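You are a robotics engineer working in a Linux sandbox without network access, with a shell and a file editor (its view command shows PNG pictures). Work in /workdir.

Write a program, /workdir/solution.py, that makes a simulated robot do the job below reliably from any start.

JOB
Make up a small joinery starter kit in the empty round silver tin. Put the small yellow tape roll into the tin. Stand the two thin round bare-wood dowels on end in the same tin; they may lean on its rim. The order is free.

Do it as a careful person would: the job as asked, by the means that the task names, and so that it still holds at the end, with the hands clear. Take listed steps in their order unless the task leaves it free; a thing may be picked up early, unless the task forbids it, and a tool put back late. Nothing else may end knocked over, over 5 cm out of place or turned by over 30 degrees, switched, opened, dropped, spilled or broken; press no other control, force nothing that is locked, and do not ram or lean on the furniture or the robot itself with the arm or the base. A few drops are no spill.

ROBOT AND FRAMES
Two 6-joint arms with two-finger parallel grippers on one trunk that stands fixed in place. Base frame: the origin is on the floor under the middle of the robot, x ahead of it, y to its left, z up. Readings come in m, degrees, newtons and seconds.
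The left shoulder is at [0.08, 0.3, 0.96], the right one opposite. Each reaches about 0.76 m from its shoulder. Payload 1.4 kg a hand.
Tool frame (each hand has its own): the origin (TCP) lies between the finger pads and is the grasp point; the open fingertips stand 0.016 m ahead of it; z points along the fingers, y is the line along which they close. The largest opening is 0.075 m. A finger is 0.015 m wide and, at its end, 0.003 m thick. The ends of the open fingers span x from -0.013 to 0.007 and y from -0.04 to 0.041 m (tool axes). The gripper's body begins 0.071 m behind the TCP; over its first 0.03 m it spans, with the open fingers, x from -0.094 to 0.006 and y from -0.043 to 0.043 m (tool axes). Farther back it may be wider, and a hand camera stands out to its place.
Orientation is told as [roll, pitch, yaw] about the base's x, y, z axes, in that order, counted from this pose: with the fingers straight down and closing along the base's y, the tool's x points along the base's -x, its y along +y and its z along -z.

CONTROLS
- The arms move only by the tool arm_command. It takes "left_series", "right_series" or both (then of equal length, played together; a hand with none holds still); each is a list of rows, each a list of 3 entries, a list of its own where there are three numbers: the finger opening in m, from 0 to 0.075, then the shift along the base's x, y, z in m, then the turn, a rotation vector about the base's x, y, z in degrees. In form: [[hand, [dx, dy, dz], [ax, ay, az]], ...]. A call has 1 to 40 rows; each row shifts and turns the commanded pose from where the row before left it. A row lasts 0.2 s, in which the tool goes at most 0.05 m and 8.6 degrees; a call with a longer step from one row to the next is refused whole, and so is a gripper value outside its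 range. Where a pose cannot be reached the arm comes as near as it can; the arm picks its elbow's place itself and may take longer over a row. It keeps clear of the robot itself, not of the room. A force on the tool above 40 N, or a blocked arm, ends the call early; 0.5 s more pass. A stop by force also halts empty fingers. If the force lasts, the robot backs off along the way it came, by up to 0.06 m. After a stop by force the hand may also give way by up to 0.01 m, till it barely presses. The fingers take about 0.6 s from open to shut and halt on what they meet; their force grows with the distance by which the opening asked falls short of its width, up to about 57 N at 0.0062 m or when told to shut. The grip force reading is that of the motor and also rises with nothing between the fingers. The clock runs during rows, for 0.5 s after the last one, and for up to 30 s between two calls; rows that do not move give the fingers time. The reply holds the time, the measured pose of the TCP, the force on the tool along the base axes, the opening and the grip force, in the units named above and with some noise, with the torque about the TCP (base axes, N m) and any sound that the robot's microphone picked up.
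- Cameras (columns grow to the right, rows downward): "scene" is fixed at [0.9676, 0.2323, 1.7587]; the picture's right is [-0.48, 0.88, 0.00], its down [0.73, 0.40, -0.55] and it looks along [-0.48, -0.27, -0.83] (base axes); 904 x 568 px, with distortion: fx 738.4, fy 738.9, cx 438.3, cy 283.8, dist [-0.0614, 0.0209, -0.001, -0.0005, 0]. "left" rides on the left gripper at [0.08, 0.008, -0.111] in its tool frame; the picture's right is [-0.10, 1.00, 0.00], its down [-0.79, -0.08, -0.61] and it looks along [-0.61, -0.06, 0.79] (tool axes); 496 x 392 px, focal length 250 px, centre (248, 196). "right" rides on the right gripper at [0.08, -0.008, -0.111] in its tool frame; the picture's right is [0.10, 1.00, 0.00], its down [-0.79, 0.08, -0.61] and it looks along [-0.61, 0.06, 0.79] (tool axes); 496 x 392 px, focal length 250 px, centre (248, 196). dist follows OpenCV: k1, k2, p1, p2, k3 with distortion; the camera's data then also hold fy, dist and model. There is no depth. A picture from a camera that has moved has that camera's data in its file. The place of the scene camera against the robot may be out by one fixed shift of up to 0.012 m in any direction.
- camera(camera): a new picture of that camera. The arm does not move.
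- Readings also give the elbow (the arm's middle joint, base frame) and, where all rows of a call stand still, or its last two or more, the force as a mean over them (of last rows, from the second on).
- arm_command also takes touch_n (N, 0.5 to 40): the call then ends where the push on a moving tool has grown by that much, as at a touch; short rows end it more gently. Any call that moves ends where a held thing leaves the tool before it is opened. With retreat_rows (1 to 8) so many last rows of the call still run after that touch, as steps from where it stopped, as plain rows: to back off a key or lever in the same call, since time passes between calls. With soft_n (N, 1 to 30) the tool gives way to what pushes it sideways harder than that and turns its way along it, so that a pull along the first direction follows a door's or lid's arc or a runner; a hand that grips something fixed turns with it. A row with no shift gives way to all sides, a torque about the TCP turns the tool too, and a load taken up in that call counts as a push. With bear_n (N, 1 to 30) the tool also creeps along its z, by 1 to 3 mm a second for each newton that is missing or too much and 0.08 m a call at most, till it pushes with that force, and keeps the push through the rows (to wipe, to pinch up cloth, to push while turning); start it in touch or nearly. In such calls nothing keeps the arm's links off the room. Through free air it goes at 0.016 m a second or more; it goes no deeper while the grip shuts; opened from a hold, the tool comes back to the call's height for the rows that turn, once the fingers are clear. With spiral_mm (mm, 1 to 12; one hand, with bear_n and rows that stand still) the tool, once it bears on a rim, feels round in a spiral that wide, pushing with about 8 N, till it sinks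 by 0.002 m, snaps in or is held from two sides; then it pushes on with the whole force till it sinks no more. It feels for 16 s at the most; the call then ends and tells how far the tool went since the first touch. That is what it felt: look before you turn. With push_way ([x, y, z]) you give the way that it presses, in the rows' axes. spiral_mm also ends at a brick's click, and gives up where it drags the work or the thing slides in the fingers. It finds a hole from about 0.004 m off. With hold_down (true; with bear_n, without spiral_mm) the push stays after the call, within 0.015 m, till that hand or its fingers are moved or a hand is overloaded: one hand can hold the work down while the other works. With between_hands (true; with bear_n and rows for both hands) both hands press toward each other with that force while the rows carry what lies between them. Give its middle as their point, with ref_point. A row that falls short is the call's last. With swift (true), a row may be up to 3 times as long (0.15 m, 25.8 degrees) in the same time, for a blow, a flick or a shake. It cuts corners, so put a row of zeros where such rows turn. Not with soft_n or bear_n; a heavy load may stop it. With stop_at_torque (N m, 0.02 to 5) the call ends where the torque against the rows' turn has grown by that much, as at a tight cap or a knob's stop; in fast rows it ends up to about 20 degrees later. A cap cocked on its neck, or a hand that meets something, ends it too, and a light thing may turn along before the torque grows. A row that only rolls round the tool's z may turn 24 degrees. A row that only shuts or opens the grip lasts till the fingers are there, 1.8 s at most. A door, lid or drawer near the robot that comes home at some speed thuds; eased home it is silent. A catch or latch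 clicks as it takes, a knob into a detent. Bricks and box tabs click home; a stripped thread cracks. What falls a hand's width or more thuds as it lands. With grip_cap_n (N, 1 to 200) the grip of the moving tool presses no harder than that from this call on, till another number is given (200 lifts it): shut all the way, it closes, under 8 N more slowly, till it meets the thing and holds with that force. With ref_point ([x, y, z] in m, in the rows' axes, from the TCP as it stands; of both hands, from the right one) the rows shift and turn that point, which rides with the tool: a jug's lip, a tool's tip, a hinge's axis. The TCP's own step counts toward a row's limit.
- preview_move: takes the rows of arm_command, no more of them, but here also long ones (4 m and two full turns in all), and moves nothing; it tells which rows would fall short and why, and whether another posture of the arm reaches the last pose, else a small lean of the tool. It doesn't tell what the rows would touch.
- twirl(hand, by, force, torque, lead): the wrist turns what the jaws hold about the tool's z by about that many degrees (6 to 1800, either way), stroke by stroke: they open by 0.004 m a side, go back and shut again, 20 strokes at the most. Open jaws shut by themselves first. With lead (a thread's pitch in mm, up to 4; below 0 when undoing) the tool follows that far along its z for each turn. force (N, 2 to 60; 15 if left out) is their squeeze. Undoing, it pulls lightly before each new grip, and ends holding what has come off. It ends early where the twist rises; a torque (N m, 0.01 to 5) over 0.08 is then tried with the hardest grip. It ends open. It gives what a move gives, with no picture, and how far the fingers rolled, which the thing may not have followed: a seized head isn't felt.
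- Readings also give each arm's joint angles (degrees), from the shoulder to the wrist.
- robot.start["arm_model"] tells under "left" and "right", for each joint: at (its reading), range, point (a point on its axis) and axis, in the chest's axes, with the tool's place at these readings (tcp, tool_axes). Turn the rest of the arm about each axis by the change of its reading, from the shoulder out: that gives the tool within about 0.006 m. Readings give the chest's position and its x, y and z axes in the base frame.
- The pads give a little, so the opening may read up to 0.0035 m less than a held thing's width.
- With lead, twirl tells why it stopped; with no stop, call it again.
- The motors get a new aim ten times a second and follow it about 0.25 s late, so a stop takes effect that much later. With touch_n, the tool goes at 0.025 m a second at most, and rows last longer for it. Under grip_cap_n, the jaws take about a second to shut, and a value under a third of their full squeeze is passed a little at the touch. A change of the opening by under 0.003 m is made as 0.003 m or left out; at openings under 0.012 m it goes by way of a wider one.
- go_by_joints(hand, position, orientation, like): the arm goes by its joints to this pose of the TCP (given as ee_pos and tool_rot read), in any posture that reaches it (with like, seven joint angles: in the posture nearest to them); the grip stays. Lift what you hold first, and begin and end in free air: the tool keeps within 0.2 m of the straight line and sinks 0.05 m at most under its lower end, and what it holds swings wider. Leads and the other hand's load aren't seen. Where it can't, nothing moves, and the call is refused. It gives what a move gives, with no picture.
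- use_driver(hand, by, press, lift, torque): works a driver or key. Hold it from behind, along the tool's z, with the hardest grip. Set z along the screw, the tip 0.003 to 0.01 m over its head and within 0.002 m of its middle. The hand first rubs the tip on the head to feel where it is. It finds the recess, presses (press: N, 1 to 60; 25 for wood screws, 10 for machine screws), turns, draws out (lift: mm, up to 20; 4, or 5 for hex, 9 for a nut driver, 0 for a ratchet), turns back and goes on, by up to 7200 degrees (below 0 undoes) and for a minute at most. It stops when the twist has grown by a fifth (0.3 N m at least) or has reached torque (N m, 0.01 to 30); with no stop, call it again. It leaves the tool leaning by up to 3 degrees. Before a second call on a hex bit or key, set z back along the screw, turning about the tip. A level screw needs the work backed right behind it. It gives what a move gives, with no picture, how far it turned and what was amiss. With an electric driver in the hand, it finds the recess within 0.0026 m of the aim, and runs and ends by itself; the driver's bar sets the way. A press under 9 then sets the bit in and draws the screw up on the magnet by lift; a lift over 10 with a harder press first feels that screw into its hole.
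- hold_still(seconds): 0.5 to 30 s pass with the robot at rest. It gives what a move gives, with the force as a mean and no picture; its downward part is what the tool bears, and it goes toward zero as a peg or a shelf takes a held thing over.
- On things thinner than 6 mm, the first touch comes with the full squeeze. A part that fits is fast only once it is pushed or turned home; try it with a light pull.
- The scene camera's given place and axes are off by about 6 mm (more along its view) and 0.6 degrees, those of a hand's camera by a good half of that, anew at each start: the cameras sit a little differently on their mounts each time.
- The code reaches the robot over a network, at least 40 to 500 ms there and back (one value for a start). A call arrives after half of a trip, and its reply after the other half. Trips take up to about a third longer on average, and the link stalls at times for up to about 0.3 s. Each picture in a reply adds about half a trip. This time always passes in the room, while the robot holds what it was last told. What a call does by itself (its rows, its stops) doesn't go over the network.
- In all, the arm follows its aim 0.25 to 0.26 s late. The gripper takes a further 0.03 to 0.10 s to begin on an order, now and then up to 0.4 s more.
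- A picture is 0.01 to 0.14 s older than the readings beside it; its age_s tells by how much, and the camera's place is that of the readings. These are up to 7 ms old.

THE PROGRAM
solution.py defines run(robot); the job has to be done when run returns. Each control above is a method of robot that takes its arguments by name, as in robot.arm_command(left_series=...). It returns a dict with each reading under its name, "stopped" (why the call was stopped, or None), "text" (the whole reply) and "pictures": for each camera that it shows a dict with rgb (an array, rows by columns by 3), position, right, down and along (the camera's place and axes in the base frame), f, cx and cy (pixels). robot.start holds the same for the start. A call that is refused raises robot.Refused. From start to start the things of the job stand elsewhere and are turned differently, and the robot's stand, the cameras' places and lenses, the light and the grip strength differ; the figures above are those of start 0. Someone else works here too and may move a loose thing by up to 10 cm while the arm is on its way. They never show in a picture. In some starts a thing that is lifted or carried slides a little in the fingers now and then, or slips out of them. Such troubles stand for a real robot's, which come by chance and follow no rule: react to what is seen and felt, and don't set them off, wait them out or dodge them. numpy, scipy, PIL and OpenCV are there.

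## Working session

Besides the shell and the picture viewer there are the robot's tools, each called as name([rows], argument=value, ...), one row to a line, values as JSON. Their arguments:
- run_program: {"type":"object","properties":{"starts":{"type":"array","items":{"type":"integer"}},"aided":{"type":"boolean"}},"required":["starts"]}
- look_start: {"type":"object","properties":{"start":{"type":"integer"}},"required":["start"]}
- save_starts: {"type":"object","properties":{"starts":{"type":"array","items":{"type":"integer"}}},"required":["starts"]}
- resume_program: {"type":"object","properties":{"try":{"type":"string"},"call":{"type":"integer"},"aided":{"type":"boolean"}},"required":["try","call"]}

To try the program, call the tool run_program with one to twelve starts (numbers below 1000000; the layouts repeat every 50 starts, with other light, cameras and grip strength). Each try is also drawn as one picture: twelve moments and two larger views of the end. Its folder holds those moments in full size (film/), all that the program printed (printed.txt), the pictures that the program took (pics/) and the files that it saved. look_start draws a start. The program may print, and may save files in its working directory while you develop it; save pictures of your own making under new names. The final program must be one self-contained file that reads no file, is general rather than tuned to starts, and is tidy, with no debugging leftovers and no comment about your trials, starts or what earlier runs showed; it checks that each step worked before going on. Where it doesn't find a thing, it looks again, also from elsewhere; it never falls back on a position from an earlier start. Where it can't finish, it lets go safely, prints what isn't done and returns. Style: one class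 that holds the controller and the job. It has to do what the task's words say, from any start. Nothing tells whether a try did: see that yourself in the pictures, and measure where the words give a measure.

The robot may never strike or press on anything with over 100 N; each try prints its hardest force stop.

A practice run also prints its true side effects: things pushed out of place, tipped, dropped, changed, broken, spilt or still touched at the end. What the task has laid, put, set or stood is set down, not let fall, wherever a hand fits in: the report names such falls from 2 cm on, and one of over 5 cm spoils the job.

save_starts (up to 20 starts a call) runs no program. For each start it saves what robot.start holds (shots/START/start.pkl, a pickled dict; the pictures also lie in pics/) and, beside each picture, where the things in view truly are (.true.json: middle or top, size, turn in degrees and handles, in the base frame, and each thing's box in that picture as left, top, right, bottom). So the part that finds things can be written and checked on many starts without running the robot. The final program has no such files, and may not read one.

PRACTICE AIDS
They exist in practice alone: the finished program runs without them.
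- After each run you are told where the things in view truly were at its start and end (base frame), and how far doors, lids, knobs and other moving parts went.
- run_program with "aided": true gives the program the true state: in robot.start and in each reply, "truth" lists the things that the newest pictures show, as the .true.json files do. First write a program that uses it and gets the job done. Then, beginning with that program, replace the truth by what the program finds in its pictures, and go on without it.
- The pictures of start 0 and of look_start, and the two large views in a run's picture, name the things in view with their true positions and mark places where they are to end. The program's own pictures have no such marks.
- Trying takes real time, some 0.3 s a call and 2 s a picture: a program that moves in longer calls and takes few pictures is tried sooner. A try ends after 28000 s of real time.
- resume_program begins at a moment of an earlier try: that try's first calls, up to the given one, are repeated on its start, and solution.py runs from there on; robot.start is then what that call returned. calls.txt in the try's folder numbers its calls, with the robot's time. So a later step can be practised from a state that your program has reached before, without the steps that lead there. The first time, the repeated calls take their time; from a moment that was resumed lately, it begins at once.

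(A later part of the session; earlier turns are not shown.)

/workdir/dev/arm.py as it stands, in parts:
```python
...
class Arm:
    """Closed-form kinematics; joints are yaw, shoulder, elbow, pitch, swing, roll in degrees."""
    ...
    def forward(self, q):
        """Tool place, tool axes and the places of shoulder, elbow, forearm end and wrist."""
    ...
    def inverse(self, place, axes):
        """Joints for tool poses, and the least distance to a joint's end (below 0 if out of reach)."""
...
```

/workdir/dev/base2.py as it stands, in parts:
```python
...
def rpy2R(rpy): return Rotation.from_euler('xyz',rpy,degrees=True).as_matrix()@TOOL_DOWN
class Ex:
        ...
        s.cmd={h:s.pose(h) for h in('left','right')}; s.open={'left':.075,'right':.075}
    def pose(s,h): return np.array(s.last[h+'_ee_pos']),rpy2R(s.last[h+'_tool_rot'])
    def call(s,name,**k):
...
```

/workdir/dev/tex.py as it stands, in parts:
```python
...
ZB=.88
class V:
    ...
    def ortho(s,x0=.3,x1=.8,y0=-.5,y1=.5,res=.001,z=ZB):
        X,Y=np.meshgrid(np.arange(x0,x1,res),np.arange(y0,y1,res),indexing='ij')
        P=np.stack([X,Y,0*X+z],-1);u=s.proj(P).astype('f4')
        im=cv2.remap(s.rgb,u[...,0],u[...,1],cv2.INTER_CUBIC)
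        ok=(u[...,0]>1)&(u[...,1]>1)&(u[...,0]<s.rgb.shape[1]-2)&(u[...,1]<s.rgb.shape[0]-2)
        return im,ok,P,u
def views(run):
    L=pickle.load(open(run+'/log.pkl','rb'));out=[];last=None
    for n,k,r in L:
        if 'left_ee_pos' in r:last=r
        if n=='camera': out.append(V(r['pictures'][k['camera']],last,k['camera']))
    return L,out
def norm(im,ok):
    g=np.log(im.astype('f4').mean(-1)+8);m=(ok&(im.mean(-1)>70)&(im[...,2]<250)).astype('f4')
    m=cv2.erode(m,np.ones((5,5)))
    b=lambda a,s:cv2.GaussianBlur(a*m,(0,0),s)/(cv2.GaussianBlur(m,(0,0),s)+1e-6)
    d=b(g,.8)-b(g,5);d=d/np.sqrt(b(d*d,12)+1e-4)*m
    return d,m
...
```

View /workdir/dev/m1.png

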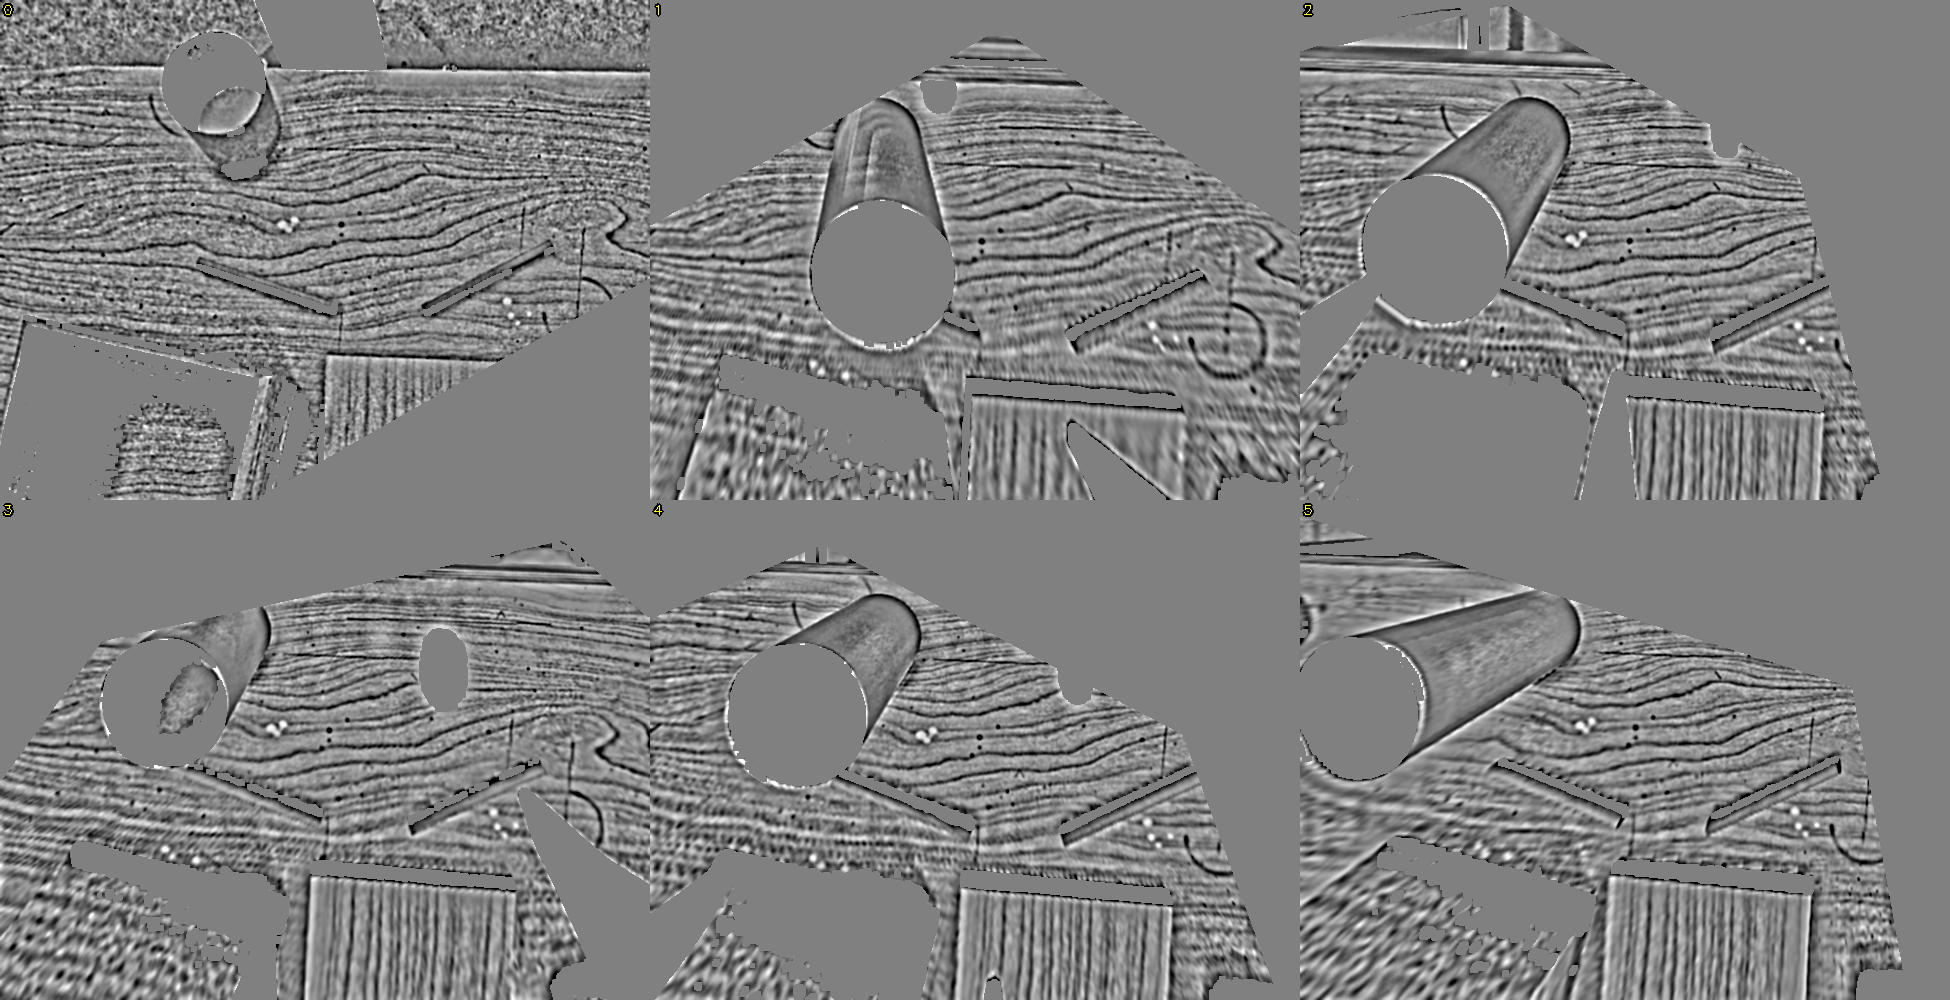

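```bash
cd /workdir; cat > dev/reg.py <<'E'
from tex import *
from scipy.optimize import least_squares
RES=.00125
def flat(v):
    im,ok,P,u=v.ortho(.3,.85,-.55,.55,RES);d,m=norm(im,ok)
    D=P-v.p; m*=(np.linalg.norm(D[...,:2],axis=-1)<(-D[...,2])*2.0)
    return d*m,m,P,u
def match(v,ref,S,H=14,step=12):
    d,m,P,u=flat(v);rd,rm=ref[:2];A=[];B=[];C=[];U=[]
    rp=np.pad(rd,S)
    for i in range(H,d.shape[0]-H,step):
        for j in range(H,d.shape[1]-H,step):
            if m[i,j]==0 or m[i-H:i+H+1,j-H:j+H+1].mean()<.9: continue
            sc=cv2.matchTemplate(rp[i-H:i+H+1+2*S,j-H:j+H+1+2*S],d[i-H:i+H+1,j-H:j+H+1],cv2.TM_CCOEFF_NORMED)
            a,b=np.unravel_index(sc.argmax(),sc.shape)
            if not(0<a<2*S and 0<b<2*S) or sc[a,b]<.35: continue
            g=np.array([sc[a+1,b]-sc[a-1,b],sc[a,b+1]-sc[a,b-1]])/2
            hxy=(sc[a+1,b+1]+sc[a-1,b-1]-sc[a+1,b-1]-sc[a-1,b+1])/4
            Hs=-np.array([[sc[a+1,b]+sc[a-1,b]-2*sc[a,b],hxy],[hxy,sc[a,b+1]+sc[a,b-1]-2*sc[a,b]]])
            if np.linalg.eigvalsh(Hs)[0]<=1e-3: continue
            o=np.clip(np.linalg.solve(Hs,g),-1,1)+[a-S,b-S]
            A.append(P[i,j,:2]);B.append(P[i,j,:2]+o*RES);C.append(np.linalg.cholesky(Hs/np.trace(Hs)).T);U.append(u[i,j])
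    return map(np.array,(A,B,C,U))
def register(v,ref):
    p0,R0=v.p.copy(),v.R.copy();x=np.zeros(6)
    for S in(32,8,3):
        A,B,C,U=match(v,ref,S)
        if len(A)<12: return None
        if S>10:
            Hm,inl=cv2.estimateAffine2D(A*1e3,B*1e3,ransacReprojThreshold=4,maxIters=5000)
            k=inl.ravel()>0;A,B,C,U=A[k],B[k],C[k],U[k]
        rays=np.c_[(U-v.cc)/v.f,np.ones(len(U))]
        def res(x):
            R=Rotation.from_rotvec(x[3:]).as_matrix()@R0;p=p0+x[:3];d=rays@R.T;G=p+d*((ZB-p[2])/d[:,2:])
            return np.r_[np.einsum('nij,nj->ni',C,G[:,:2]-B).ravel()/.0005,x[:3]/.02,x[3:]/.08]
        o=least_squares(res,x,loss='soft_l1' if S>10 else 'cauchy');x=o.x
        v.p=p0+x[:3];v.R=Rotation.from_rotvec(x[3:]).as_matrix()@R0
    r=np.linalg.norm(o.fun[:-6].reshape(-1,2),axis=1)
    sd=np.sqrt(np.diag(np.linalg.inv(o.jac.T@o.jac)))
    return x,(r<1.5).sum(),len(r),sd
if __name__=='__main__':
  for run in sys.argv[1:]:
    L,W=views(run);ref=flat(W[0]);out=[]
    for v in W[1:]:
        p0,R0=v.p.copy(),v.R.copy();t=time.time()
        r=register(v,ref)
        if r is None: print('fail');continue
        x,n,N,sd=r;h=v.h
        tp=np.array(v.last[h+'_ee_pos']);dR=v.R@R0.T;dt=v.p+dR@(tp-p0)-tp
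        if len(sys.argv)==2: print(h,n,N,'cam',x[:3]*1e3,'tcp',dt*1e3,'rot',np.degrees(x[3:]),'sd',np.degrees(sd[3:]).max().round(2),'%.1f'%(time.time()-t))
        out.append(dict(h=h,p0=p0,R0=R0,p=v.p,R=v.R,n=n,N=N,sd=sd,last={k:a for k,a in v.last.items() if k!='pictures'}))
    pickle.dump((L[0][2]['arm_model'],out),open(run+'/reg.pkl','wb'))
    print(run,[(o['n']) for o in out])
E
cd dev; python3 reg.py ../runs/004_start4 | sed -n '1,14p;28,40p' ; python3 reg.py ../runs/004_start{9,12,16} | sed 's/np.int64//g'
```

```text
left 205 206 cam [-11.76  10.67  -1.06] tcp [-11.91  11.64  -1.22] rot [-0.83 -0.04  0.56] sd 0.08 0.5
left 241 243 cam [-13.6   10.27  -3.01] tcp [-12.83  11.09  -2.18] rot [-0.91  0.03  0.81] sd 0.05 0.5
left 445 461 cam [-10.2   12.44  -0.87] tcp [-9.94 13.32 -0.29] rot [-0.97 -0.34  0.94] sd 0.03 0.6
left 252 257 cam [-11.24  11.44  -2.71] tcp [-10.48  12.46  -1.81] rot [-1.12  0.01  0.93] sd 0.04 0.4
left 184 188 cam [-10.52  13.57   1.32] tcp [-9.72 14.33  2.63] rot [-1.4   0.36  0.65] sd 0.08 0.4
left 345 367 cam [-14.82   8.79  -2.54] tcp [-14.02   9.59  -2.02] rot [-0.79  0.29  0.79] sd 0.04 0.6
left 331 334 cam [-12.25   7.98   1.13] tcp [-12.63   9.13  -0.25] rot [-0.14  0.78  0.69] sd 0.04 0.5
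left 169 171 cam [-11.76   8.04  -2.75] tcp [-11.03   8.65  -2.45] rot [-0.78  0.54  0.79] sd 0.07 0.4
left 316 319 cam [-7.51 15.03 -1.75] tcp [-7.13 15.23 -0.91] rot [-1.46 -0.57  0.78] sd 0.04 0.5
left 376 382 cam [-9.37 10.9   2.07] tcp [-9.94 12.25  0.84] rot [-0.36  0.74  0.97] sd 0.03 0.7
left 199 204 cam [-5.53 19.44  6.34] tcp [-6.15 17.86  4.04] rot [-1.72 -0.1   0.53] sd 0.1 0.6
left 395 412 cam [-9.34 12.2  -0.2 ] tcp [-9.02 13.83  0.3 ] rot [-1.02 -0.17  1.22] sd 0.04 0.6
left 493 508 cam [-14.69   7.12  -3.72] tcp [-14.36   8.75  -4.15] rot [-0.41  0.33  0.94] sd 0.02 0.6
left 322 342 cam [-8.12 18.91  4.27] tcp [-8.03 18.63  4.34] rot [-1.57 -0.29  0.82] sd 0.05 0.6
right 211 214 cam [-25.31  13.15  -3.4 ] tcp [-22.38  10.39  -0.92] rot [ 3.15  0.6  -3.04] sd 0.05 0.4
right 428 436 cam [-27.76  11.53   2.77] tcp [-23.6    7.02   4.93] rot [ 2.77  0.81 -3.62] sd 0.04 0.6
right 371 378 cam [-14.73  14.32   9.37] tcp [-17.33  10.43   6.74] rot [ 2.38  1.11 -3.99] sd 0.03 0.6
right 314 323 cam [-19.31  16.98  10.34] tcp [-21.75  14.86   6.41] rot [ 3.64  0.27 -2.42] sd 0.04 0.5
right 538 564 cam [-20.09  18.12   2.47] tcp [-21.62  12.66   2.36] rot [ 2.92 -0.73 -4.07] sd 0.03 0.6
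right 401 417 cam [-17.87  17.37   9.26] tcp [-20.41  14.03   6.05] rot [ 2.98  0.78 -3.18] sd 0.03 0.5
right 296 318 cam [-26.46   8.23  -3.48] tcp [-22.57   7.12   0.48] rot [ 3.52  0.2  -3.39] sd 0.04 0.5
right 302 312 cam [-23.68   0.16  -0.62] tcp [-20.39   5.1    3.33] rot [ 3.76 -0.21 -2.87] sd 0.07 0.5
right 312 321 cam [-25.97  14.39  -1.27] tcp [-23.63  10.64   0.83] rot [ 3.28  0.33 -3.07] sd 0.04 0.5
right 404 412 cam [-25.47  17.27   3.4 ] tcp [-24.21  12.58   3.28] rot [ 2.9   0.85 -3.24] sd 0.03 0.6
right 524 534 cam [-23.1   17.3    1.91] tcp [-22.62  12.02   1.93] rot [ 3.25  0.28 -3.45] sd 0.02 0.6
right 138 150 cam [-28.09   5.69   1.27] tcp [-21.65   4.23   4.47] rot [ 2.11  2.26 -3.23] sd 0.08 0.4
right 239 261 cam [-18.94  -2.22   1.21] tcp [-15.58   4.01   3.38] rot [ 2.48  0.24 -4.51] sd 0.12 0.5
../runs/004_start9 [(245), (212), (311), (358), (235), (188), (339), (252), (184), (206), (190), (190), (378), (188), (273), (286), (210), (250), (225), (247), (246), (199), (223), (296), (187), (144), (261), (313), (299), (173), (241), (150), (232), (127), (359), (181), (297), (304), (294), (165), (391), (332), (169), (286), (195), (231), (208), (299), (224), (248), (358), (118)]
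../runs/004_start12 [(174), (261), (127), (293), (253), (251), (430), (181), (409), (349), (377), (233), (352), (175), (173), (269), (227), (119), (245), (278), (201), (231), (308), (310), (197), (245), (403), (309), (311), (190), (124), (367), (288), (377), (393), (363), (434), (330), (224), (270), (269), (346), (379), (238), (414), (262), (330), (176), (250), (273), (112), (130)]
../runs/004_start16 [(516), (357), (384), (312), (148), (243), (386), (329), (351), (309), (390), (186), (297), (380), (203), (333), (407), (163), (233), (363), (391), (370), (411), (205), (447), (172), (362), (367), (144), (292), (252), (276), (159), (335), (292), (577), (343), (280), (240), (328), (514), (145), (139), (195), (424), (436), (372), (110), (433), (461), (386), (250)]
```

```bash
cd /workdir/dev; cat > errm.py <<'E'
from tex import *
from scipy.optimize import least_squares
def load(run):
    model,out=pickle.load(open(run+'/reg.pkl','rb'));D={}
    for h in('left','right'):
        A=Arm(model[h],[0,0,.96]);O=[o for o in out if o['h']==h]
        tp=np.array([o['last'][h+'_ee_pos'] for o in O]);tR=np.array([rpy2R(o['last'][h+'_tool_rot']) for o in O])
        p0=np.array([o['p0'] for o in O]);R0=np.array([o['R0'] for o in O])
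        mp=np.einsum('nji,nj->ni',tR,p0-tp).mean(0);mR=Rotation.from_matrix(tR.transpose(0,2,1)@R0).mean().as_matrix()
        tR=R0@mR.T;tp=p0-tR@mp
        q,_=A.inverse(tp,tR)
        D[h]=dict(A=A,q=q,mp=mp,mR=mR,p=np.array([o['p'] for o in O]),R=np.array([o['R'] for o in O]),dq=np.sign(np.diff(np.r_[q[:1]*0,q],axis=0)))
    return D
def grav(A,q):
    def U(q):
        p,R,ch=A.forward(q)
        return 1.5*ch[1][...,2]+.8*ch[2][...,2]+.45*ch[3][...,2]+.7*(p+R@[-.04,0,-.10])[...,2]
    return np.stack([-(U(q+e)-U(q-e))/2*57.3*9.81 for e in np.eye(6)],-1)
def fit(D,use):
    def res(x,raw=False):
        out=[];Rw=Rotation.from_rotvec(np.radians(x[3:6])).as_matrix();c=np.array([.5,0,.88])
        for k,h in enumerate(D):
            d=D[h];y=x[7+30*k:37+30*k];g=grav(d['A'],d['q'])
            q=d['q']+y[:6]+('g' in use)*y[12:18]*g+('b' in use)*y[18:24]*d['dq']+('s' in use)*y[24:30]*np.tanh(g/.03)
            p,R,_=d['A'].forward(q);cp=p+R@(d['mp']+y[6:9]*1e-3);cR=R@Rotation.from_rotvec(np.radians(y[9:12])).as_matrix()@d['mR']
            cp=(cp-c)@Rw.T*(1+x[6]*.01)+c+x[:3]*1e-3;cR=Rw@cR
            dR=d['R']@cR.transpose(0,2,1);t=(p-c)@Rw.T+c+x[:3]*1e-3
            out.append(np.c_[(d['p']+np.einsum('nij,nj->ni',dR,t-cp)-t)*1e3,Rotation.from_matrix(dR).as_rotvec(degrees=True)])
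        if raw: return out
        return np.r_[np.concatenate([(o/[1,1,1,.2,.2,.2]).ravel() for o in out]),x/np.r_[15,15,15,1,1,1,1,np.tile([3]*6+[4]*3+[.5]*3+[1]*18,2)]]
    o=least_squares(res,np.zeros(67),loss='soft_l1');return o.x,res(o.x,True)
if __name__=='__main__':
  for s in(4,9,12,16):
    D=load(f'../runs/004_start{s}')
    for use in('','gbs'):
        x,r=fit(D,use);print(s,repr(use),'world',x[:7])
        for k in(0,1):
            y=x[7+30*k:37+30*k];print('   off',y[:6],'mount',y[6:12],'rms',r[k].std(0))
            if use: print('     g',y[12:18],'b',y[18:24],'s',y[24:])
E
python3 errm.py
```

```text
4 '' world [-10.35  12.11  -2.55   0.19  -0.78  -0.51   1.94]
   off [ 0.4   0.74 -0.81  0.59 -0.75 -1.59] mount [-2.44 -2.4   4.03 -0.03 -0.17  0.02] rms [0.68 0.92 0.74 0.19 0.1  0.14]
   off [-0.57  0.46 -1.22  1.18  1.4   3.71] mount [ 2.69 -0.23 -2.22  0.03 -0.04  0.07] rms [0.91 0.7  0.75 0.26 0.11 0.17]
4 'gbs' world [-8.3  13.14  0.21  0.28 -1.06 -0.45  2.33]
   off [ 0.25  0.34  0.48 -0.   -0.78 -1.8 ] mount [-2.89 -2.14  5.16  0.   -0.16  0.02] rms [0.64 0.48 0.4  0.12 0.08 0.06]
     g [ 0.    0.03 -0.13  0.38 -0.29 -0.01] b [-0.13 -0.03 -0.03 -0.03 -0.08 -0.05] s [-0.    0.04  0.05 -0.    0.1  -0.06]
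   off [-0.52 -0.02 -0.91  0.98  1.28  3.82] mount [ 2.46 -0.18 -0.37 -0.   -0.13  0.07] rms [0.89 0.32 0.59 0.09 0.07 0.08]
     g [-0.    0.05  0.02  0.41  0.82  0.01] b [-0.14 -0.04 -0.07 -0.04 -0.07 -0.02] s [-0.   -0.   -0.1   0.1   0.18  0.26]
9 '' world [ 12.32 -12.61  -2.13  -0.2   -0.34  -1.47   1.25]
   off [ 1.37  0.27  0.02  4.95 -0.04  1.33] mount [-0.12 -1.85  0.28 -0.11  0.03  0.09] rms [0.59 0.84 0.74 0.19 0.1  0.15]
   off [ 1.93  0.35 -0.76  1.54 -1.54 -1.43] mount [-0.15  0.56 -4.05  0.21 -0.11 -0.06] rms [0.64 0.95 0.88 0.16 0.15 0.13]
9 'gbs' world [ 13.91 -13.81   0.28  -0.27  -0.69  -1.55   1.52]
   off [ 1.4   0.11  0.27  4.84 -0.09  1.28] mount [-0.49 -1.74  1.31 -0.09  0.03  0.09] rms [0.38 0.43 0.6  0.06 0.06 0.08]
     g [-0.    0.03 -0.04  0.55  0.79 -0.  ] b [-0.13 -0.02  0.01  0.02 -0.03 -0.01] s [0.   0.01 0.03 0.09 0.12 0.04]
   off [ 2.06  0.6  -1.48  1.41 -1.4  -1.31] mount [-0.45  0.43 -3.27  0.21 -0.14 -0.05] rms [0.47 0.57 0.73 0.09 0.15 0.07]
     g [-0.    0.02  0.18 -0.06 -0.16  0.01] b [-0.13 -0.03 -0.03 -0.04 -0.06 -0.05] s [ 0.   -0.12 -0.15  0.14  0.1   0.02]
12 '' world [-1.34 -3.61  6.66  0.12 -0.8   0.11 -0.23]
   off [ 0.09  0.6   0.2  -2.63 -0.62  0.4 ] mount [-1.31 -3.22  1.6  -0.09 -0.09  0.09] rms [0.54 0.95 0.72 0.19 0.14 0.16]
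   off [-0.32  0.65 -0.13 -1.71  0.48 -2.16] mount [ 2.65 -3.65 -2.86 -0.07  0.09  0.04] rms [0.67 0.81 0.81 0.15 0.1  0.13]
12 'gbs' world [-0.45 -3.87  7.95  0.12 -1.04  0.05 -0.05]
   off [ 0.03  0.48  0.94 -2.42 -0.55  0.28] mount [-1.64 -3.19  3.06 -0.08 -0.17  0.09] rms [0.37 0.52 0.7  0.09 0.11 0.09]
     g [-0.    0.01 -0.17  0.54  0.77  0.  ] b [-0.15 -0.04 -0.02 -0.02 -0.06 -0.02] s [-0.    0.05  0.1  -0.21  0.12  0.05]
   off [-0.27  0.55 -0.93 -1.59  0.54 -2.12] mount [ 2.37 -3.74 -2.37 -0.08  0.11  0.04] rms [0.43 0.4  0.58 0.07 0.08 0.06]
     g [-0.    0.03  0.16  0.14  0.46 -0.  ] b [-0.13 -0.07 -0.02 -0.   -0.08 -0.04] s [ 0.    0.06 -0.1  -0.09  0.02  0.05]
16 '' world [-8.41 18.01  9.36  0.28 -0.73  1.67 -0.43]
   off [-1.54  0.77  0.58 -3.6   0.55  0.93] mount [ 4.99  1.91 -4.94  0.28 -0.04 -0.03] rms [0.93 0.9  1.66 0.14 0.27 0.11]
   off [-0.85  0.51  0.67 -0.24 -1.64 -3.03] mount [ 4.2  -2.25  0.97 -0.17  0.21  0.  ] rms [0.9  0.8  0.61 0.21 0.16 0.15]
16 'gbs' world [-6.91 19.46 11.36  0.27 -1.02  1.85 -0.14]
   off [-1.74  0.88 -1.16 -3.18  0.46  0.84] mount [ 4.84  2.08 -3.64  0.28 -0.05 -0.03] rms [0.8  0.73 1.38 0.08 0.26 0.08]
     g [ 0.    0.    0.33 -0.02  0.61  0.  ] b [-0.08 -0.02  0.01  0.01 -0.06 -0.02] s [ 0.    0.09 -0.12 -0.25 -0.01  0.1 ]
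   off [-0.91  0.05  0.64 -0.16 -1.56 -2.89] mount [ 3.96 -2.1   2.49 -0.11  0.15 -0.  ] rms [0.57 0.5  0.43 0.12 0.07 0.07]
     g [0.   0.05 0.04 0.25 1.28 0.01] b [-0.12 -0.03 -0.01 -0.01 -0.06 -0.06] s [-0.    0.01  0.07 -0.02  0.11  0.11]
```

```bash
mkdir -p /workdir/dev/parts; cd /workdir/dev; cat > parts/10_head.py <<'E'
"""Puts a tape roll into a tin and stands two dowels in it.

Each arm first calibrates itself against the grain of the bench. Things are then found by fitting
their shapes to the pictures, and each grasp is planned together with the way of setting down.
Lengths are in metres and angles in degrees; a pose is a pair of a place and a matrix of axes.
"""
from types import SimpleNamespace as Record

import cv2
import numpy as np
from scipy.optimize import least_squares
from scipy.spatial import cKDTree
from scipy.spatial.transform import Rotation

SIDES = ('left', 'right')
UP = np.array([0.0, 0.0, 1.0])
TOOL_DOWN = np.diag([-1.0, 1.0, -1.0])

BENCH_HEIGHT = 0.88
TIN_RADIUS, TIN_INSIDE, TIN_HEIGHT, TIN_FLOOR = 0.045, 0.0435, 0.075, 0.002
TAPE_RADIUS, TAPE_HOLE, TAPE_HEIGHT = 0.031, 0.016, 0.019
DOWEL_RADIUS, DOWEL_LENGTH = 0.005, 0.14


E
cat > parts/20_geom.py <<'E'
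# ---------------------------------------------------------------- geometry and kinematics

def length(vectors):
    return np.linalg.norm(vectors, axis=-1)


def unit(vectors):
    return vectors / np.maximum(length(vectors), 1e-9)[..., None]


def grid(*values):
    """All combinations of the values, one flat array for each argument."""
    return [a.ravel() for a in np.meshgrid(*values, indexing='ij')]


def heading(degrees):
    """Level unit vectors."""
    angle = np.radians(degrees)
    return np.stack([np.cos(angle), np.sin(angle), np.zeros_like(angle)], -1)


def about(index, degrees):
    """Rotation matrices about the x, y or z axis."""
    angle = np.radians(np.asarray(degrees, float))
    i, j = (index + 1) % 3, (index + 2) % 3
    out = np.zeros(angle.shape + (3, 3))
    out[..., index, index] = 1.0
    out[..., i, i] = out[..., j, j] = np.cos(angle)
    out[..., j, i] = np.sin(angle)
    out[..., i, j] = -np.sin(angle)
    return out


def turn(vector):
    """Rotation matrices from rotation vectors."""
    return Rotation.from_rotvec(vector, degrees=True).as_matrix()


def turn_between(before, after):
    return Rotation.from_matrix(after @ np.swapaxes(before, -1, -2)).as_rotvec(degrees=True)


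def carry(points, place, axes):
    """Points that ride with a pose, or with each of many poses, in the base frame."""
    return place[..., None, :] + points @ np.swapaxes(axes, -1, -2)


def apply(axes, vectors):
    return np.einsum('...ij,...j->...i', axes, vectors)


def gap_to_rod(points, start, end):
    """Distance of points from a line segment."""
    run = end - start
    share = np.clip(((points - start) * run).sum(-1) / (run * run).sum(-1), 0, 1)
    return length(points - start - share[..., None] * run)


MOVING_JOINTS = [0, 1, 3, 4, 5, 6]
SQUARE_POSTURE = np.array([0.0, 0.0, 0.0, 90.0, 0.0, 90.0, 0.0])
TOOL_AHEAD = np.array([[0.0, 0.0, 1.0], [0.0, 1.0, 0.0], [-1.0, 0.0, 0.0]])


def build_arm(model, chest):
    """Link lengths and joint ranges, counted from the posture with the forearm and tool ahead.

    The joints are yaw, shoulder, elbow, pitch, swing and roll.
    """
    spin, shift, points, axes = np.eye(3), np.array(chest, float), [], []
    for k in MOVING_JOINTS:
        point, axis = np.array(model['point'][k]), unit(np.array(model['axis'][k]))
        points.append(spin @ point + shift)
        axes.append(spin @ axis)
        step = turn(axis * (SQUARE_POSTURE[k] - model['at'][k]))
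        shift, spin = shift + spin @ (point - step @ point), spin @ step
    sign = np.sign([axis[i] for axis, i in zip(axes, (2, 1, 1, 1, 2, 0))])
    ends = (np.array(model['range']).T - SQUARE_POSTURE)[:, MOVING_JOINTS] * sign
    base = np.array([points[0][0], points[0][1], points[1][2]])
    wrist = np.array([points[4][0], base[1], points[5][2]])
    return Record(base=base, links=np.diff([base, *points[1:4], wrist], axis=0) * [1, 0, 1],
                  tool=(spin @ model['tcp'] + shift - wrist) * [1, 0, 1],
                  low=ends.min(0), high=ends.max(0), offset=np.zeros(6))


def forward(arm, joints):
    """The tool's place and axes, and the places of shoulder, elbow, forearm's end and wrist."""
    yaw = about(2, joints[..., 0])
    frames = [yaw] + [yaw @ about(1, joints[..., 1:k].sum(-1)) for k in (2, 3, 4)]
    chain = arm.base + np.cumsum([frame @ link for frame, link in zip(frames, arm.links)], axis=0)
    hand = frames[-1] @ about(2, joints[..., 4]) @ about(0, joints[..., 5])
    return chain[-1] + hand @ arm.tool, hand @ TOOL_AHEAD, chain


def inverse(arm, place, axes):
    """The joints for tool poses, and their room to the nearest limit (below 0: out of reach)."""
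    hand = axes @ TOOL_AHEAD.T
    wrist = place - hand @ arm.tool - arm.base
    yaw = np.degrees(np.arctan2(wrist[..., 1], wrist[..., 0]))
    local = about(2, -yaw) @ hand
    pitch = np.arctan2(-local[..., 2, 0], local[..., 0, 0])
    swing = np.arcsin(np.clip(local[..., 1, 0], -1, 1))
    roll = np.arctan2(-local[..., 1, 2], local[..., 1, 1])
    inner, upper, fore, outer = (complex(link[0], -link[2]) for link in arm.links)
    goal = length(wrist[..., :2]) - 1j * wrist[..., 2] - inner - outer * np.exp(1j * pitch)
    cosine = (abs(goal) ** 2 - abs(upper) ** 2 - abs(fore) ** 2) / (2 * abs(upper * fore))
    bend = np.arccos(np.clip(cosine, -1, 1))
    elbow = bend - np.angle(fore / upper)
    shoulder = np.angle(goal / (upper + fore * np.exp(1j * elbow)))
    joints = np.stack([yaw, *np.degrees([shoulder, elbow, pitch - shoulder - elbow, swing, roll])], -1)
    return joints, np.where(abs(cosine) < 1, joint_room(arm, joints), -90.0)


def joint_room(arm, joints):
    """Degrees to the nearest joint limit or to the stretched elbow, by the true and the read angles."""
    both = np.stack([joints, joints - arm.offset])
    bend = both[..., 2] + np.degrees(np.arctan2(arm.links[1][2], arm.links[1][0])
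                                     - np.arctan2(arm.links[2][2], arm.links[2][0]))
    return np.minimum(np.minimum(both - arm.low, arm.high - both).min(-1), bend - 12.0).min(0)


E
cat > parts/30_calib.py <<'E'
# ---------------------------------------------------------------- cameras and calibration

MAP_CELL = 0.00125
MAP_X, MAP_Y = np.arange(0.28, 0.90, MAP_CELL), np.arange(-0.58, 0.58, MAP_CELL)


def make_view(name, picture):
    axes = Rotation.from_matrix(np.array([picture[k] for k in ('right', 'down', 'along')]).T)
    return Record(name=name, rgb=np.ascontiguousarray(picture['rgb']),
                  place=np.array(picture['position'], float), axes=axes.as_matrix(),
                  focal=np.array([picture['f'], picture.get('fy', picture['f'])], float),
                  centre=np.array([picture['cx'], picture['cy']]) - 0.5,
                  dist=np.array(picture.get('dist', np.zeros(5)), float))


def project(view, points):
    local = (points - view.place) @ view.axes
    x, y = np.moveaxis(np.clip(local[..., :2] / np.maximum(local[..., 2:], 1e-3), -1.5, 1.5), -1, 0)
    if view.dist.any():
        k1, k2, p1, p2, k3 = view.dist
        r2 = x * x + y * y
        gain = 1 + r2 * (k1 + r2 * (k2 + r2 * k3))
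        x, y = (x * gain + 2 * p1 * x * y + p2 * (r2 + 2 * x * x),
                y * gain + 2 * p2 * x * y + p1 * (r2 + 2 * y * y))
    return np.stack([x, y], -1) * view.focal + view.centre


def in_picture(view, pixels, border=1):
    return ((pixels > border) & (pixels < np.array(view.rgb.shape[1::-1]) - 1 - border)).all(-1)


def sample(image, pixels):
    """Image values at pixels of any array shape."""
    flat = pixels.reshape(-1, 2).astype(np.float32)
    padded = np.pad(flat, ((0, -len(flat) % 1024), (0, 0))).reshape(-1, 1024, 2)
    values = cv2.remap(image, padded, None, cv2.INTER_LINEAR, borderMode=cv2.BORDER_REPLICATE)
    return values.reshape((-1,) + image.shape[2:])[:len(flat)].reshape(pixels.shape[:-1] + image.shape[2:])


def meet_level(place, rays, height):
    return place + rays * ((height - place[..., 2]) / rays[..., 2])[..., None]


def map_points(height, stride=1):
    x, y = np.meshgrid(MAP_X[::stride], MAP_Y[::stride], indexing='ij')
    return np.stack([x, y, np.full_like(x, height)], -1)


def blur(image, sigma):
    return cv2.GaussianBlur(image, (0, 0), sigma)


def grain_map(view, height):
    """The bench seen from straight above, reduced to its grain, and where that is valid."""
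    points = map_points(height)
    pixels = project(view, points)
    rgb = sample(view.rgb, pixels).astype(np.float32)
    grey, away = rgb.mean(-1), points - view.place
    valid = in_picture(view, pixels) & (length(away[..., :2]) < -2.2 * away[..., 2])
    valid = cv2.erode((valid & (grey > 60) & (rgb[..., 2] < 250)).astype(np.float32), np.ones((5, 5)))

    def mean(values, sigma):
        return blur(values * valid, sigma) / (blur(valid, sigma) + 1e-6)

    grain = mean(np.log(grey + 8), 0.8) - mean(np.log(grey + 8), 5)
    return grain / np.sqrt(mean(grain ** 2, 12) + 1e-4) * valid, valid


def match_grain(view, reference, height, reach):
    """Bench points as a view has them, as the reference has them, and how sharply each is fixed."""
    grain, valid = grain_map(view, height)
    padded, half, found = np.pad(reference, reach), 14, []
    whole = cv2.blur(valid, (2 * half + 1,) * 2) > 0.9
    for i, j in np.argwhere(whole[half:-half:12, half:-half:12]) * 12 + half:
        window = padded[i - half:i + half + 2 * reach + 1, j - half:j + half + 2 * reach + 1]
        fit = cv2.matchTemplate(window, grain[i - half:i + half + 1, j - half:j + half + 1],
                                cv2.TM_CCOEFF_NORMED)
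        a, b = np.unravel_index(fit.argmax(), fit.shape)
        if fit[a, b] < 0.35 or not (0 < a < 2 * reach and 0 < b < 2 * reach):
            continue
        peak = fit[a - 1:a + 2, b - 1:b + 2].astype(float)
        mixed = (peak[0, 2] + peak[2, 0] - peak[0, 0] - peak[2, 2]) / 4
        sharp = np.array([[-np.diff(peak[:, 1], 2)[0], mixed], [mixed, -np.diff(peak[1], 2)[0]]])
        if np.linalg.eigvalsh(sharp)[0] > 1e-3:
            slope = np.array([peak[2, 1] - peak[0, 1], peak[1, 2] - peak[1, 0]]) / 2
            shift = np.clip(np.linalg.solve(sharp, slope), -1, 1) + [a - reach, b - reach]
            here = np.array([MAP_X[i], MAP_Y[j], height])
            found.append((here, here + np.append(shift * MAP_CELL, 0),
                          np.linalg.cholesky(sharp / np.trace(sharp)).T))
    return [np.array(column) for column in zip(*found)] if len(found) >= 20 else None


def tie_to_scene(view, scene, reference, height):
    """Pairs of rays, of a hand camera and of the scene camera, that meet on the bench; or None."""
    trial = Record(**vars(view))
    for reach in (36, 8, 3):
        matches = match_grain(trial, reference, height, reach)
        if matches is None:
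            return None
        if reach > 10:
            agree = cv2.estimateAffine2D(matches[0][:, :2] * 1e3, matches[1][:, :2] * 1e3,
                                         ransacReprojThreshold=4, maxIters=5000)[1].ravel() > 0
            matches = [column[agree] for column in matches]
        here, there, weight = matches
        rays = (here - trial.place) @ trial.axes

        def misfit(x):
            hits = meet_level(view.place + x[:3], rays @ (turn(x[3:]) @ view.axes).T, height)
            return np.concatenate([apply(weight, (hits - there)[:, :2]).ravel() / 0.0005, x[:3] / 0.02, x[3:] / 5])

        best = least_squares(misfit, np.zeros(6), loss='soft_l1', x_scale=[0.005] * 3 + [1] * 3)
        trial.place, trial.axes = view.place + best.x[:3], turn(best.x[3:]) @ view.axes
    good = np.flatnonzero(length(best.fun[:-6].reshape(-1, 2)) < 1.5)
    if len(good) < max(25, 0.6 * len(rays)):
        return None
    good = good[np.linspace(0, len(good) - 1, 60).astype(int)]
    return Record(rays=rays[good], scene_rays=(there[good] - scene.place) @ scene.axes, weight=weight[good])


E
cat > build.sh <<'E'
#!/bin/bash
cd /workdir/dev; cat parts/*.py > lib.py; cp lib.py ../solution.py
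E
chmod +x build.sh; cat parts/*.py > lib.py
cat > ties.py <<'E'
from lib import *
import pickle,sys,time
def rpy2R(rpy): return Rotation.from_euler('xyz',rpy,degrees=True).as_matrix()@TOOL_DOWN
def loadrun(run):
    L=pickle.load(open(run+'/log.pkl','rb'));st=L[0][2]
    arms={h:build_arm(st['arm_model'][h],st['chest position']) for h in SIDES}
    for h in SIDES:
        v=make_view(h,st['pictures'][h]);R=rpy2R(st[h+'_tool_rot']);arms[h].mount=(R.T@(v.place-st[h+'_ee_pos']),R.T@v.axes)
    W=[make_view(k['camera'],r['pictures'][k['camera']]) for n,k,r in L if n=='camera']
    for v in W:
        if v.name!='scene':
            a=arms[v.name];R=v.axes@a.mount[1].T;v.joints=inverse(a,v.place-R@a.mount[0],R)[0]
    return st,arms,W
if __name__=='__main__':
  for s in(4,9,12,16):
    run=f'../runs/004_start{s}';st,arms,W=loadrun(run);ref=grain_map(W[0],.88)[0];t=time.time()
    for v in W[1:]: v.tie=tie_to_scene(v,W[0],ref,.88)
    print(sum(v.tie is None for v in W[1:]),(time.time()-t)/52)
    pickle.dump((st,arms,W),open(run+'/ties.pkl','wb'))
E
python3 ties.py
cat > ba.py <<'E'
from ties import *
np.set_printoptions(precision=2,suppress=True,linewidth=170)
def grav(A,q):
    def U(q):
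        p,R,ch=forward(A,q)
        return 1.5*ch[1][...,2]+.8*ch[2][...,2]+.45*ch[3][...,2]+.7*(p+R@[-.04,0,-.10])[...,2]
    return np.stack([-(U(q+e)-U(q-e))/2*57.3*9.81 for e in np.eye(6)],-1)
def ba(arms,S,V,sag=None,zs=20,fs=1e-3,ms=3):
    D={h:[np.array([getattr(v.tie,k) for v in V if v.name==h]) for k in('rays','scene_rays','weight')]+[np.array([v.joints for v in V if v.name==h])] for h in SIDES}
    G={h:grav(arms[h],D[h][3]) for h in SIDES}
    def cam(x,h,q,g):
        y=x[7:19] if h=='left' else x[19:31];a=arms[h]
        p,R,_=forward(a,q+y[:6]+g*(x[31:37] if sag is None else sag));return p+R@(a.mount[0]+y[6:9]*1e-3),R@turn(y[9:12])@a.mount[1],p,R
    sd=np.r_[[10]*3,[.6]*3,zs,np.tile([1.5,1,1,3,2,3]+[ms]*3+[.3]*3,2),[.5]*6,fs]
    def res(x):
        out=[];z=.88+x[6]*1e-3
        for h in SIDES:
            r,sr,w,q=D[h];p,R,_,_=cam(x,h,q,G[h])
            a=meet_level(p[:,None],(r*[1+x[37]*.01,1+x[37]*.01,1])@R.transpose(0,2,1),z);b=meet_level(S.place+x[:3]*1e-3,sr@(turn(x[3:6])@S.axes).T,z)
            out.append(apply(w,(a-b)[...,:2]).ravel()/.002)
        return np.r_[np.concatenate(out),x/sd]
    o=least_squares(res,np.zeros(38),x_scale=sd)
    return o.x,o.fun[:-38].std()*2,cam
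if __name__=='__main__':
  for s in(4,9,12,16):
    st,arms,W=pickle.load(open(f'../runs/004_start{s}/ties.pkl','rb'))
    for sag,fs in((np.zeros(6),1e-3),(None,1e-3),(None,2)):
        x,r,_=ba(arms,W[0],W[1:],sag,fs=fs);print(s,'rms %.2f'%r,'scene',x[:6],'z %.1f'%x[6],'sag',x[31:37],'f%.2f'%x[37]);print('      ',x[7:19],x[19:31])
E
python3 ba.py
```

```text
0 0.6547878888937143
1 0.6120458520375766
0 0.6928251385688782
2 0.7263628657047565
4 rms 1.01 scene [-15.28   2.69 -18.01  -0.62  -0.81   1.36] z -0.6 sag [0. 0. 0. 0. 0. 0.] f0.00
       [ 0.77  1.43 -1.15  0.59 -0.78 -1.67  0.57 -2.44  3.53 -0.07 -0.53  0.04] [-0.09  0.88 -0.65 -0.04  1.18  3.68  4.76 -0.06 -2.79  0.06 -0.27  0.03]
4 rms 0.77 scene [-19.43  -1.97 -17.42  -0.57  -0.61   1.18] z 5.6 sag [0.   0.11 0.13 0.27 0.62 0.48] f0.00
       [ 0.44 -0.83 -1.19  1.   -0.84 -1.73 -1.14 -2.71  5.12 -0.11 -0.43  0.04] [ 0.02 -1.37 -0.64  0.44  1.24  3.9   2.43  1.11 -2.47  0.24 -0.07  0.01]
4 rms 0.77 scene [-19.52  -1.93 -17.36  -0.57  -0.62   1.18] z 5.6 sag [0.   0.11 0.13 0.27 0.61 0.48] f0.06
       [ 0.44 -0.83 -1.19  0.99 -0.84 -1.73 -1.22 -2.73  5.27 -0.11 -0.44  0.04] [ 0.02 -1.37 -0.64  0.44  1.24  3.9   2.34  1.11 -2.31  0.24 -0.08  0.01]Traceback (most recent call last):
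  File "/workdir/dev/ba.py", line 28, in <module>
    x,r,_=ba(arms,W[0],W[1:],sag,fs=fs);print(s,'rms %.2f'%r,'scene',x[:6],'z %.1f'%x[6],'sag',x[31:37],'f%.2f'%x[37]);print('      ',x[7:19],x[19:31])
          ~~^^^^^^^^^^^^^^^^^^^^^^^^^^^
  File "/workdir/dev/ba.py", line 9, in ba
    D={h:[np.array([getattr(v.tie,k) for v in V if v.name==h]) for k in('rays','scene_rays','weight')]+[np.array([v.joints for v in V if v.name==h])] for h in SIDES}
                    ~~~~~~~^^^^^^^^^
AttributeError: 'NoneType' object has no attribute 'rays'
```

```bash
cd /workdir/dev; cat > t1.py <<'E'
from ba import *
for s in(4,9,12,16):
    st,arms,W=pickle.load(open(f'../runs/004_start{s}/ties.pkl','rb'));V=[v for v in W[1:] if v.tie]
    for sag,zs in((np.zeros(6),20),(None,20),(None,.01)):
        x,r,_=ba(arms,W[0],V,sag,zs=zs);print(s,'rms %.2f'%r,'scene',x[:6],'z %.1f'%x[6],'sag',x[31:37]);print('      ',x[7:19],x[19:31])
print(grav(arms['left'],np.array([v.joints for v in V[:6]])))
# fingertip pixels
for s in(4,9,12,16):
    st,arms,W=pickle.load(open(f'../runs/004_start{s}/ties.pkl','rb'))
    for h in SIDES:
        M=np.percentile(np.array([v.rgb.mean(-1) for v in W if v.name==h]),80,axis=0)
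        M=cv2.resize(M.astype('f4'),None,fx=4,fy=4,interpolation=cv2.INTER_CUBIC)
        d=M[400:1000]<110;o=[]
        for a,b in((500,990),(990,1500)):
            ys,xs=np.nonzero(d[:,a:b]);k=ys<ys.min()+8;o+=[(xs[k].mean()+a+.5)/4-.5,(ys.min()+400+.5)/4-.5]
        print(s,h,np.array(o))
E
python3 t1.py
```

```text
4 rms 1.01 scene [-15.28   2.69 -18.01  -0.62  -0.81   1.36] z -0.6 sag [0. 0. 0. 0. 0. 0.]
       [ 0.77  1.43 -1.15  0.59 -0.78 -1.67  0.57 -2.44  3.53 -0.07 -0.53  0.04] [-0.09  0.88 -0.65 -0.04  1.18  3.68  4.76 -0.06 -2.79  0.06 -0.27  0.03]
4 rms 0.77 scene [-19.43  -1.97 -17.42  -0.57  -0.61   1.18] z 5.6 sag [0.   0.11 0.13 0.27 0.62 0.48]
       [ 0.44 -0.83 -1.19  1.   -0.84 -1.73 -1.14 -2.71  5.12 -0.11 -0.43  0.04] [ 0.02 -1.37 -0.64  0.44  1.24  3.9   2.43  1.11 -2.47  0.24 -0.07  0.01]
4 rms 0.79 scene [-18.44  -1.7  -21.7   -0.56  -0.64   1.19] z 0.0 sag [ 0.    0.11 -0.02  0.54  0.93  0.34]
       [ 0.51 -0.91  0.59 -0.03 -0.85 -1.72 -0.7  -2.72  6.17 -0.12 -0.45  0.04] [-0.   -1.46  1.09 -0.51  1.22  3.88  2.88  0.98 -1.15  0.23 -0.09  0.01]
9 rms 0.78 scene [-14.69  -2.23  -6.46  -0.1    0.72   1.3 ] z 3.0 sag [0. 0. 0. 0. 0. 0.]
       [ 1.3   0.66 -0.36  5.06  0.06  1.26 -0.01 -1.43 -1.03  0.04  0.11  0.04] [ 1.97  0.39 -0.7   1.39 -1.58 -1.56  0.14  0.89 -4.84  0.26 -0.18 -0.03]
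9 rms 0.73 scene [-15.86  -3.54  -6.34  -0.07   0.75   1.34] z 3.6 sag [-0.    0.04  0.1   0.2   0.53  0.43]
       [ 1.29 -0.02 -0.65  5.15  0.01  1.24 -0.28 -1.45  0.21  0.04  0.11  0.04] [ 2.05 -0.22 -1.1   1.51 -1.56 -1.54 -0.06  0.97 -3.03  0.29 -0.19 -0.04]
9 rms 0.74 scene [-14.8   -2.7   -9.08  -0.08   0.78   1.35] z 0.0 sag [-0.    0.03  0.01  0.39  0.73  0.32]
       [ 1.33  0.09  0.22  4.61  0.03  1.26  0.04 -1.37  0.98  0.06  0.1   0.04] [ 2.01 -0.16 -0.16  0.94 -1.58 -1.56  0.35  0.84 -2.3   0.26 -0.2  -0.03]
12 rms 0.79 scene [ -3.23  -8.6  -16.13   0.54   0.19  -0.55] z -4.8 sag [0. 0. 0. 0. 0. 0.]
       [-0.05  0.97 -0.2  -2.8  -0.51  0.66 -0.94 -3.56 -1.41 -0.15 -0.18  0.08] [-0.6   0.4  -0.04 -1.81  0.53 -2.27  3.58 -3.85 -5.05 -0.14  0.08  0.06]
12 rms 0.72 scene [ -6.02  -7.08 -13.09   0.49   0.21  -0.57] z -0.9 sag [ 0.    0.05  0.1   0.09 -0.02  1.09]
       [-0.13 -0.01 -0.54 -2.56 -0.56  0.68 -1.47 -3.63 -0.96 -0.16 -0.16  0.08] [-0.56 -0.61 -0.43 -1.44  0.55 -2.26  2.4  -4.04 -4.35 -0.18  0.16  0.06]
12 rms 0.72 scene [ -6.33  -6.75 -12.15   0.48   0.21  -0.56] z -0.0 sag [ 0.    0.05  0.12  0.04 -0.07  1.13]
       [-0.13 -0.03 -0.77 -2.41 -0.56  0.67 -1.54 -3.67 -1.2  -0.17 -0.15  0.08] [-0.54 -0.63 -0.68 -1.29  0.55 -2.25  2.31 -4.02 -4.57 -0.18  0.17  0.06]
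16 rms 1.21 scene [ 31.71  14.76 -20.66  -0.83   0.3   -1.46] z -7.6 sag [0. 0. 0. 0. 0. 0.]
       [-0.98 -0.95  2.97 -4.84  0.34  1.16  3.88  0.23 -3.06  0.17 -0.1   0.01] [-0.43  0.64  0.77 -0.65 -1.5  -3.22  4.4  -2.86  0.86 -0.23  0.02  0.02]
16 rms 1.19 scene [ 32.93  14.7  -19.12  -0.84   0.35  -1.5 ] z -6.2 sag [ 0.    0.02  0.3  -0.09  0.85  0.68]
       [-1.01 -1.23  0.72 -3.97  0.29  1.16  3.64  0.26 -0.66  0.16 -0.04  0.01] [-0.47  0.33 -1.48  0.3  -1.5  -3.24  4.34 -2.98  3.43 -0.24  0.04  0.03]
16 rms 1.20 scene [ 31.    13.35 -15.67  -0.83   0.27  -1.52] z -0.0 sag [ 0.    0.02  0.47 -0.45  0.49  0.91]
       [-1.1  -1.33 -1.   -2.96  0.27  1.14  3.11  0.12 -1.97  0.14 -0.02  0.01] [-0.43  0.25 -3.24  1.36 -1.49 -3.2   3.64 -2.77  1.71 -0.23  0.11  0.02]
[[-0.    6.71  5.07  0.38 -0.28 -0.01]
 [-0.    9.03  5.26  0.6   0.03 -0.01]
 [-0.    8.1   5.15  0.35 -0.2  -0.01]
 [-0.    8.53  5.46  0.67 -0.03 -0.01]
 [-0.    7.4   5.06  0.3  -0.22 -0.01]
 [-0.    6.83  5.15  0.38  0.16  0.  ]]
4 left [180.57 172.38 321.33 160.88]
4 right [144.71 125.62 313.9  174.62]
9 left [183.66 169.62 318.04 157.88]
9 right [180.32 156.12 313.68 168.62]
12 left [184.54 169.38 321.73 157.12]
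12 right [188.08 161.12 318.13 172.12]
16 left [181.43 173.12 310.43 162.12]
16 right [183.19 166.62 315.71 177.88]
```

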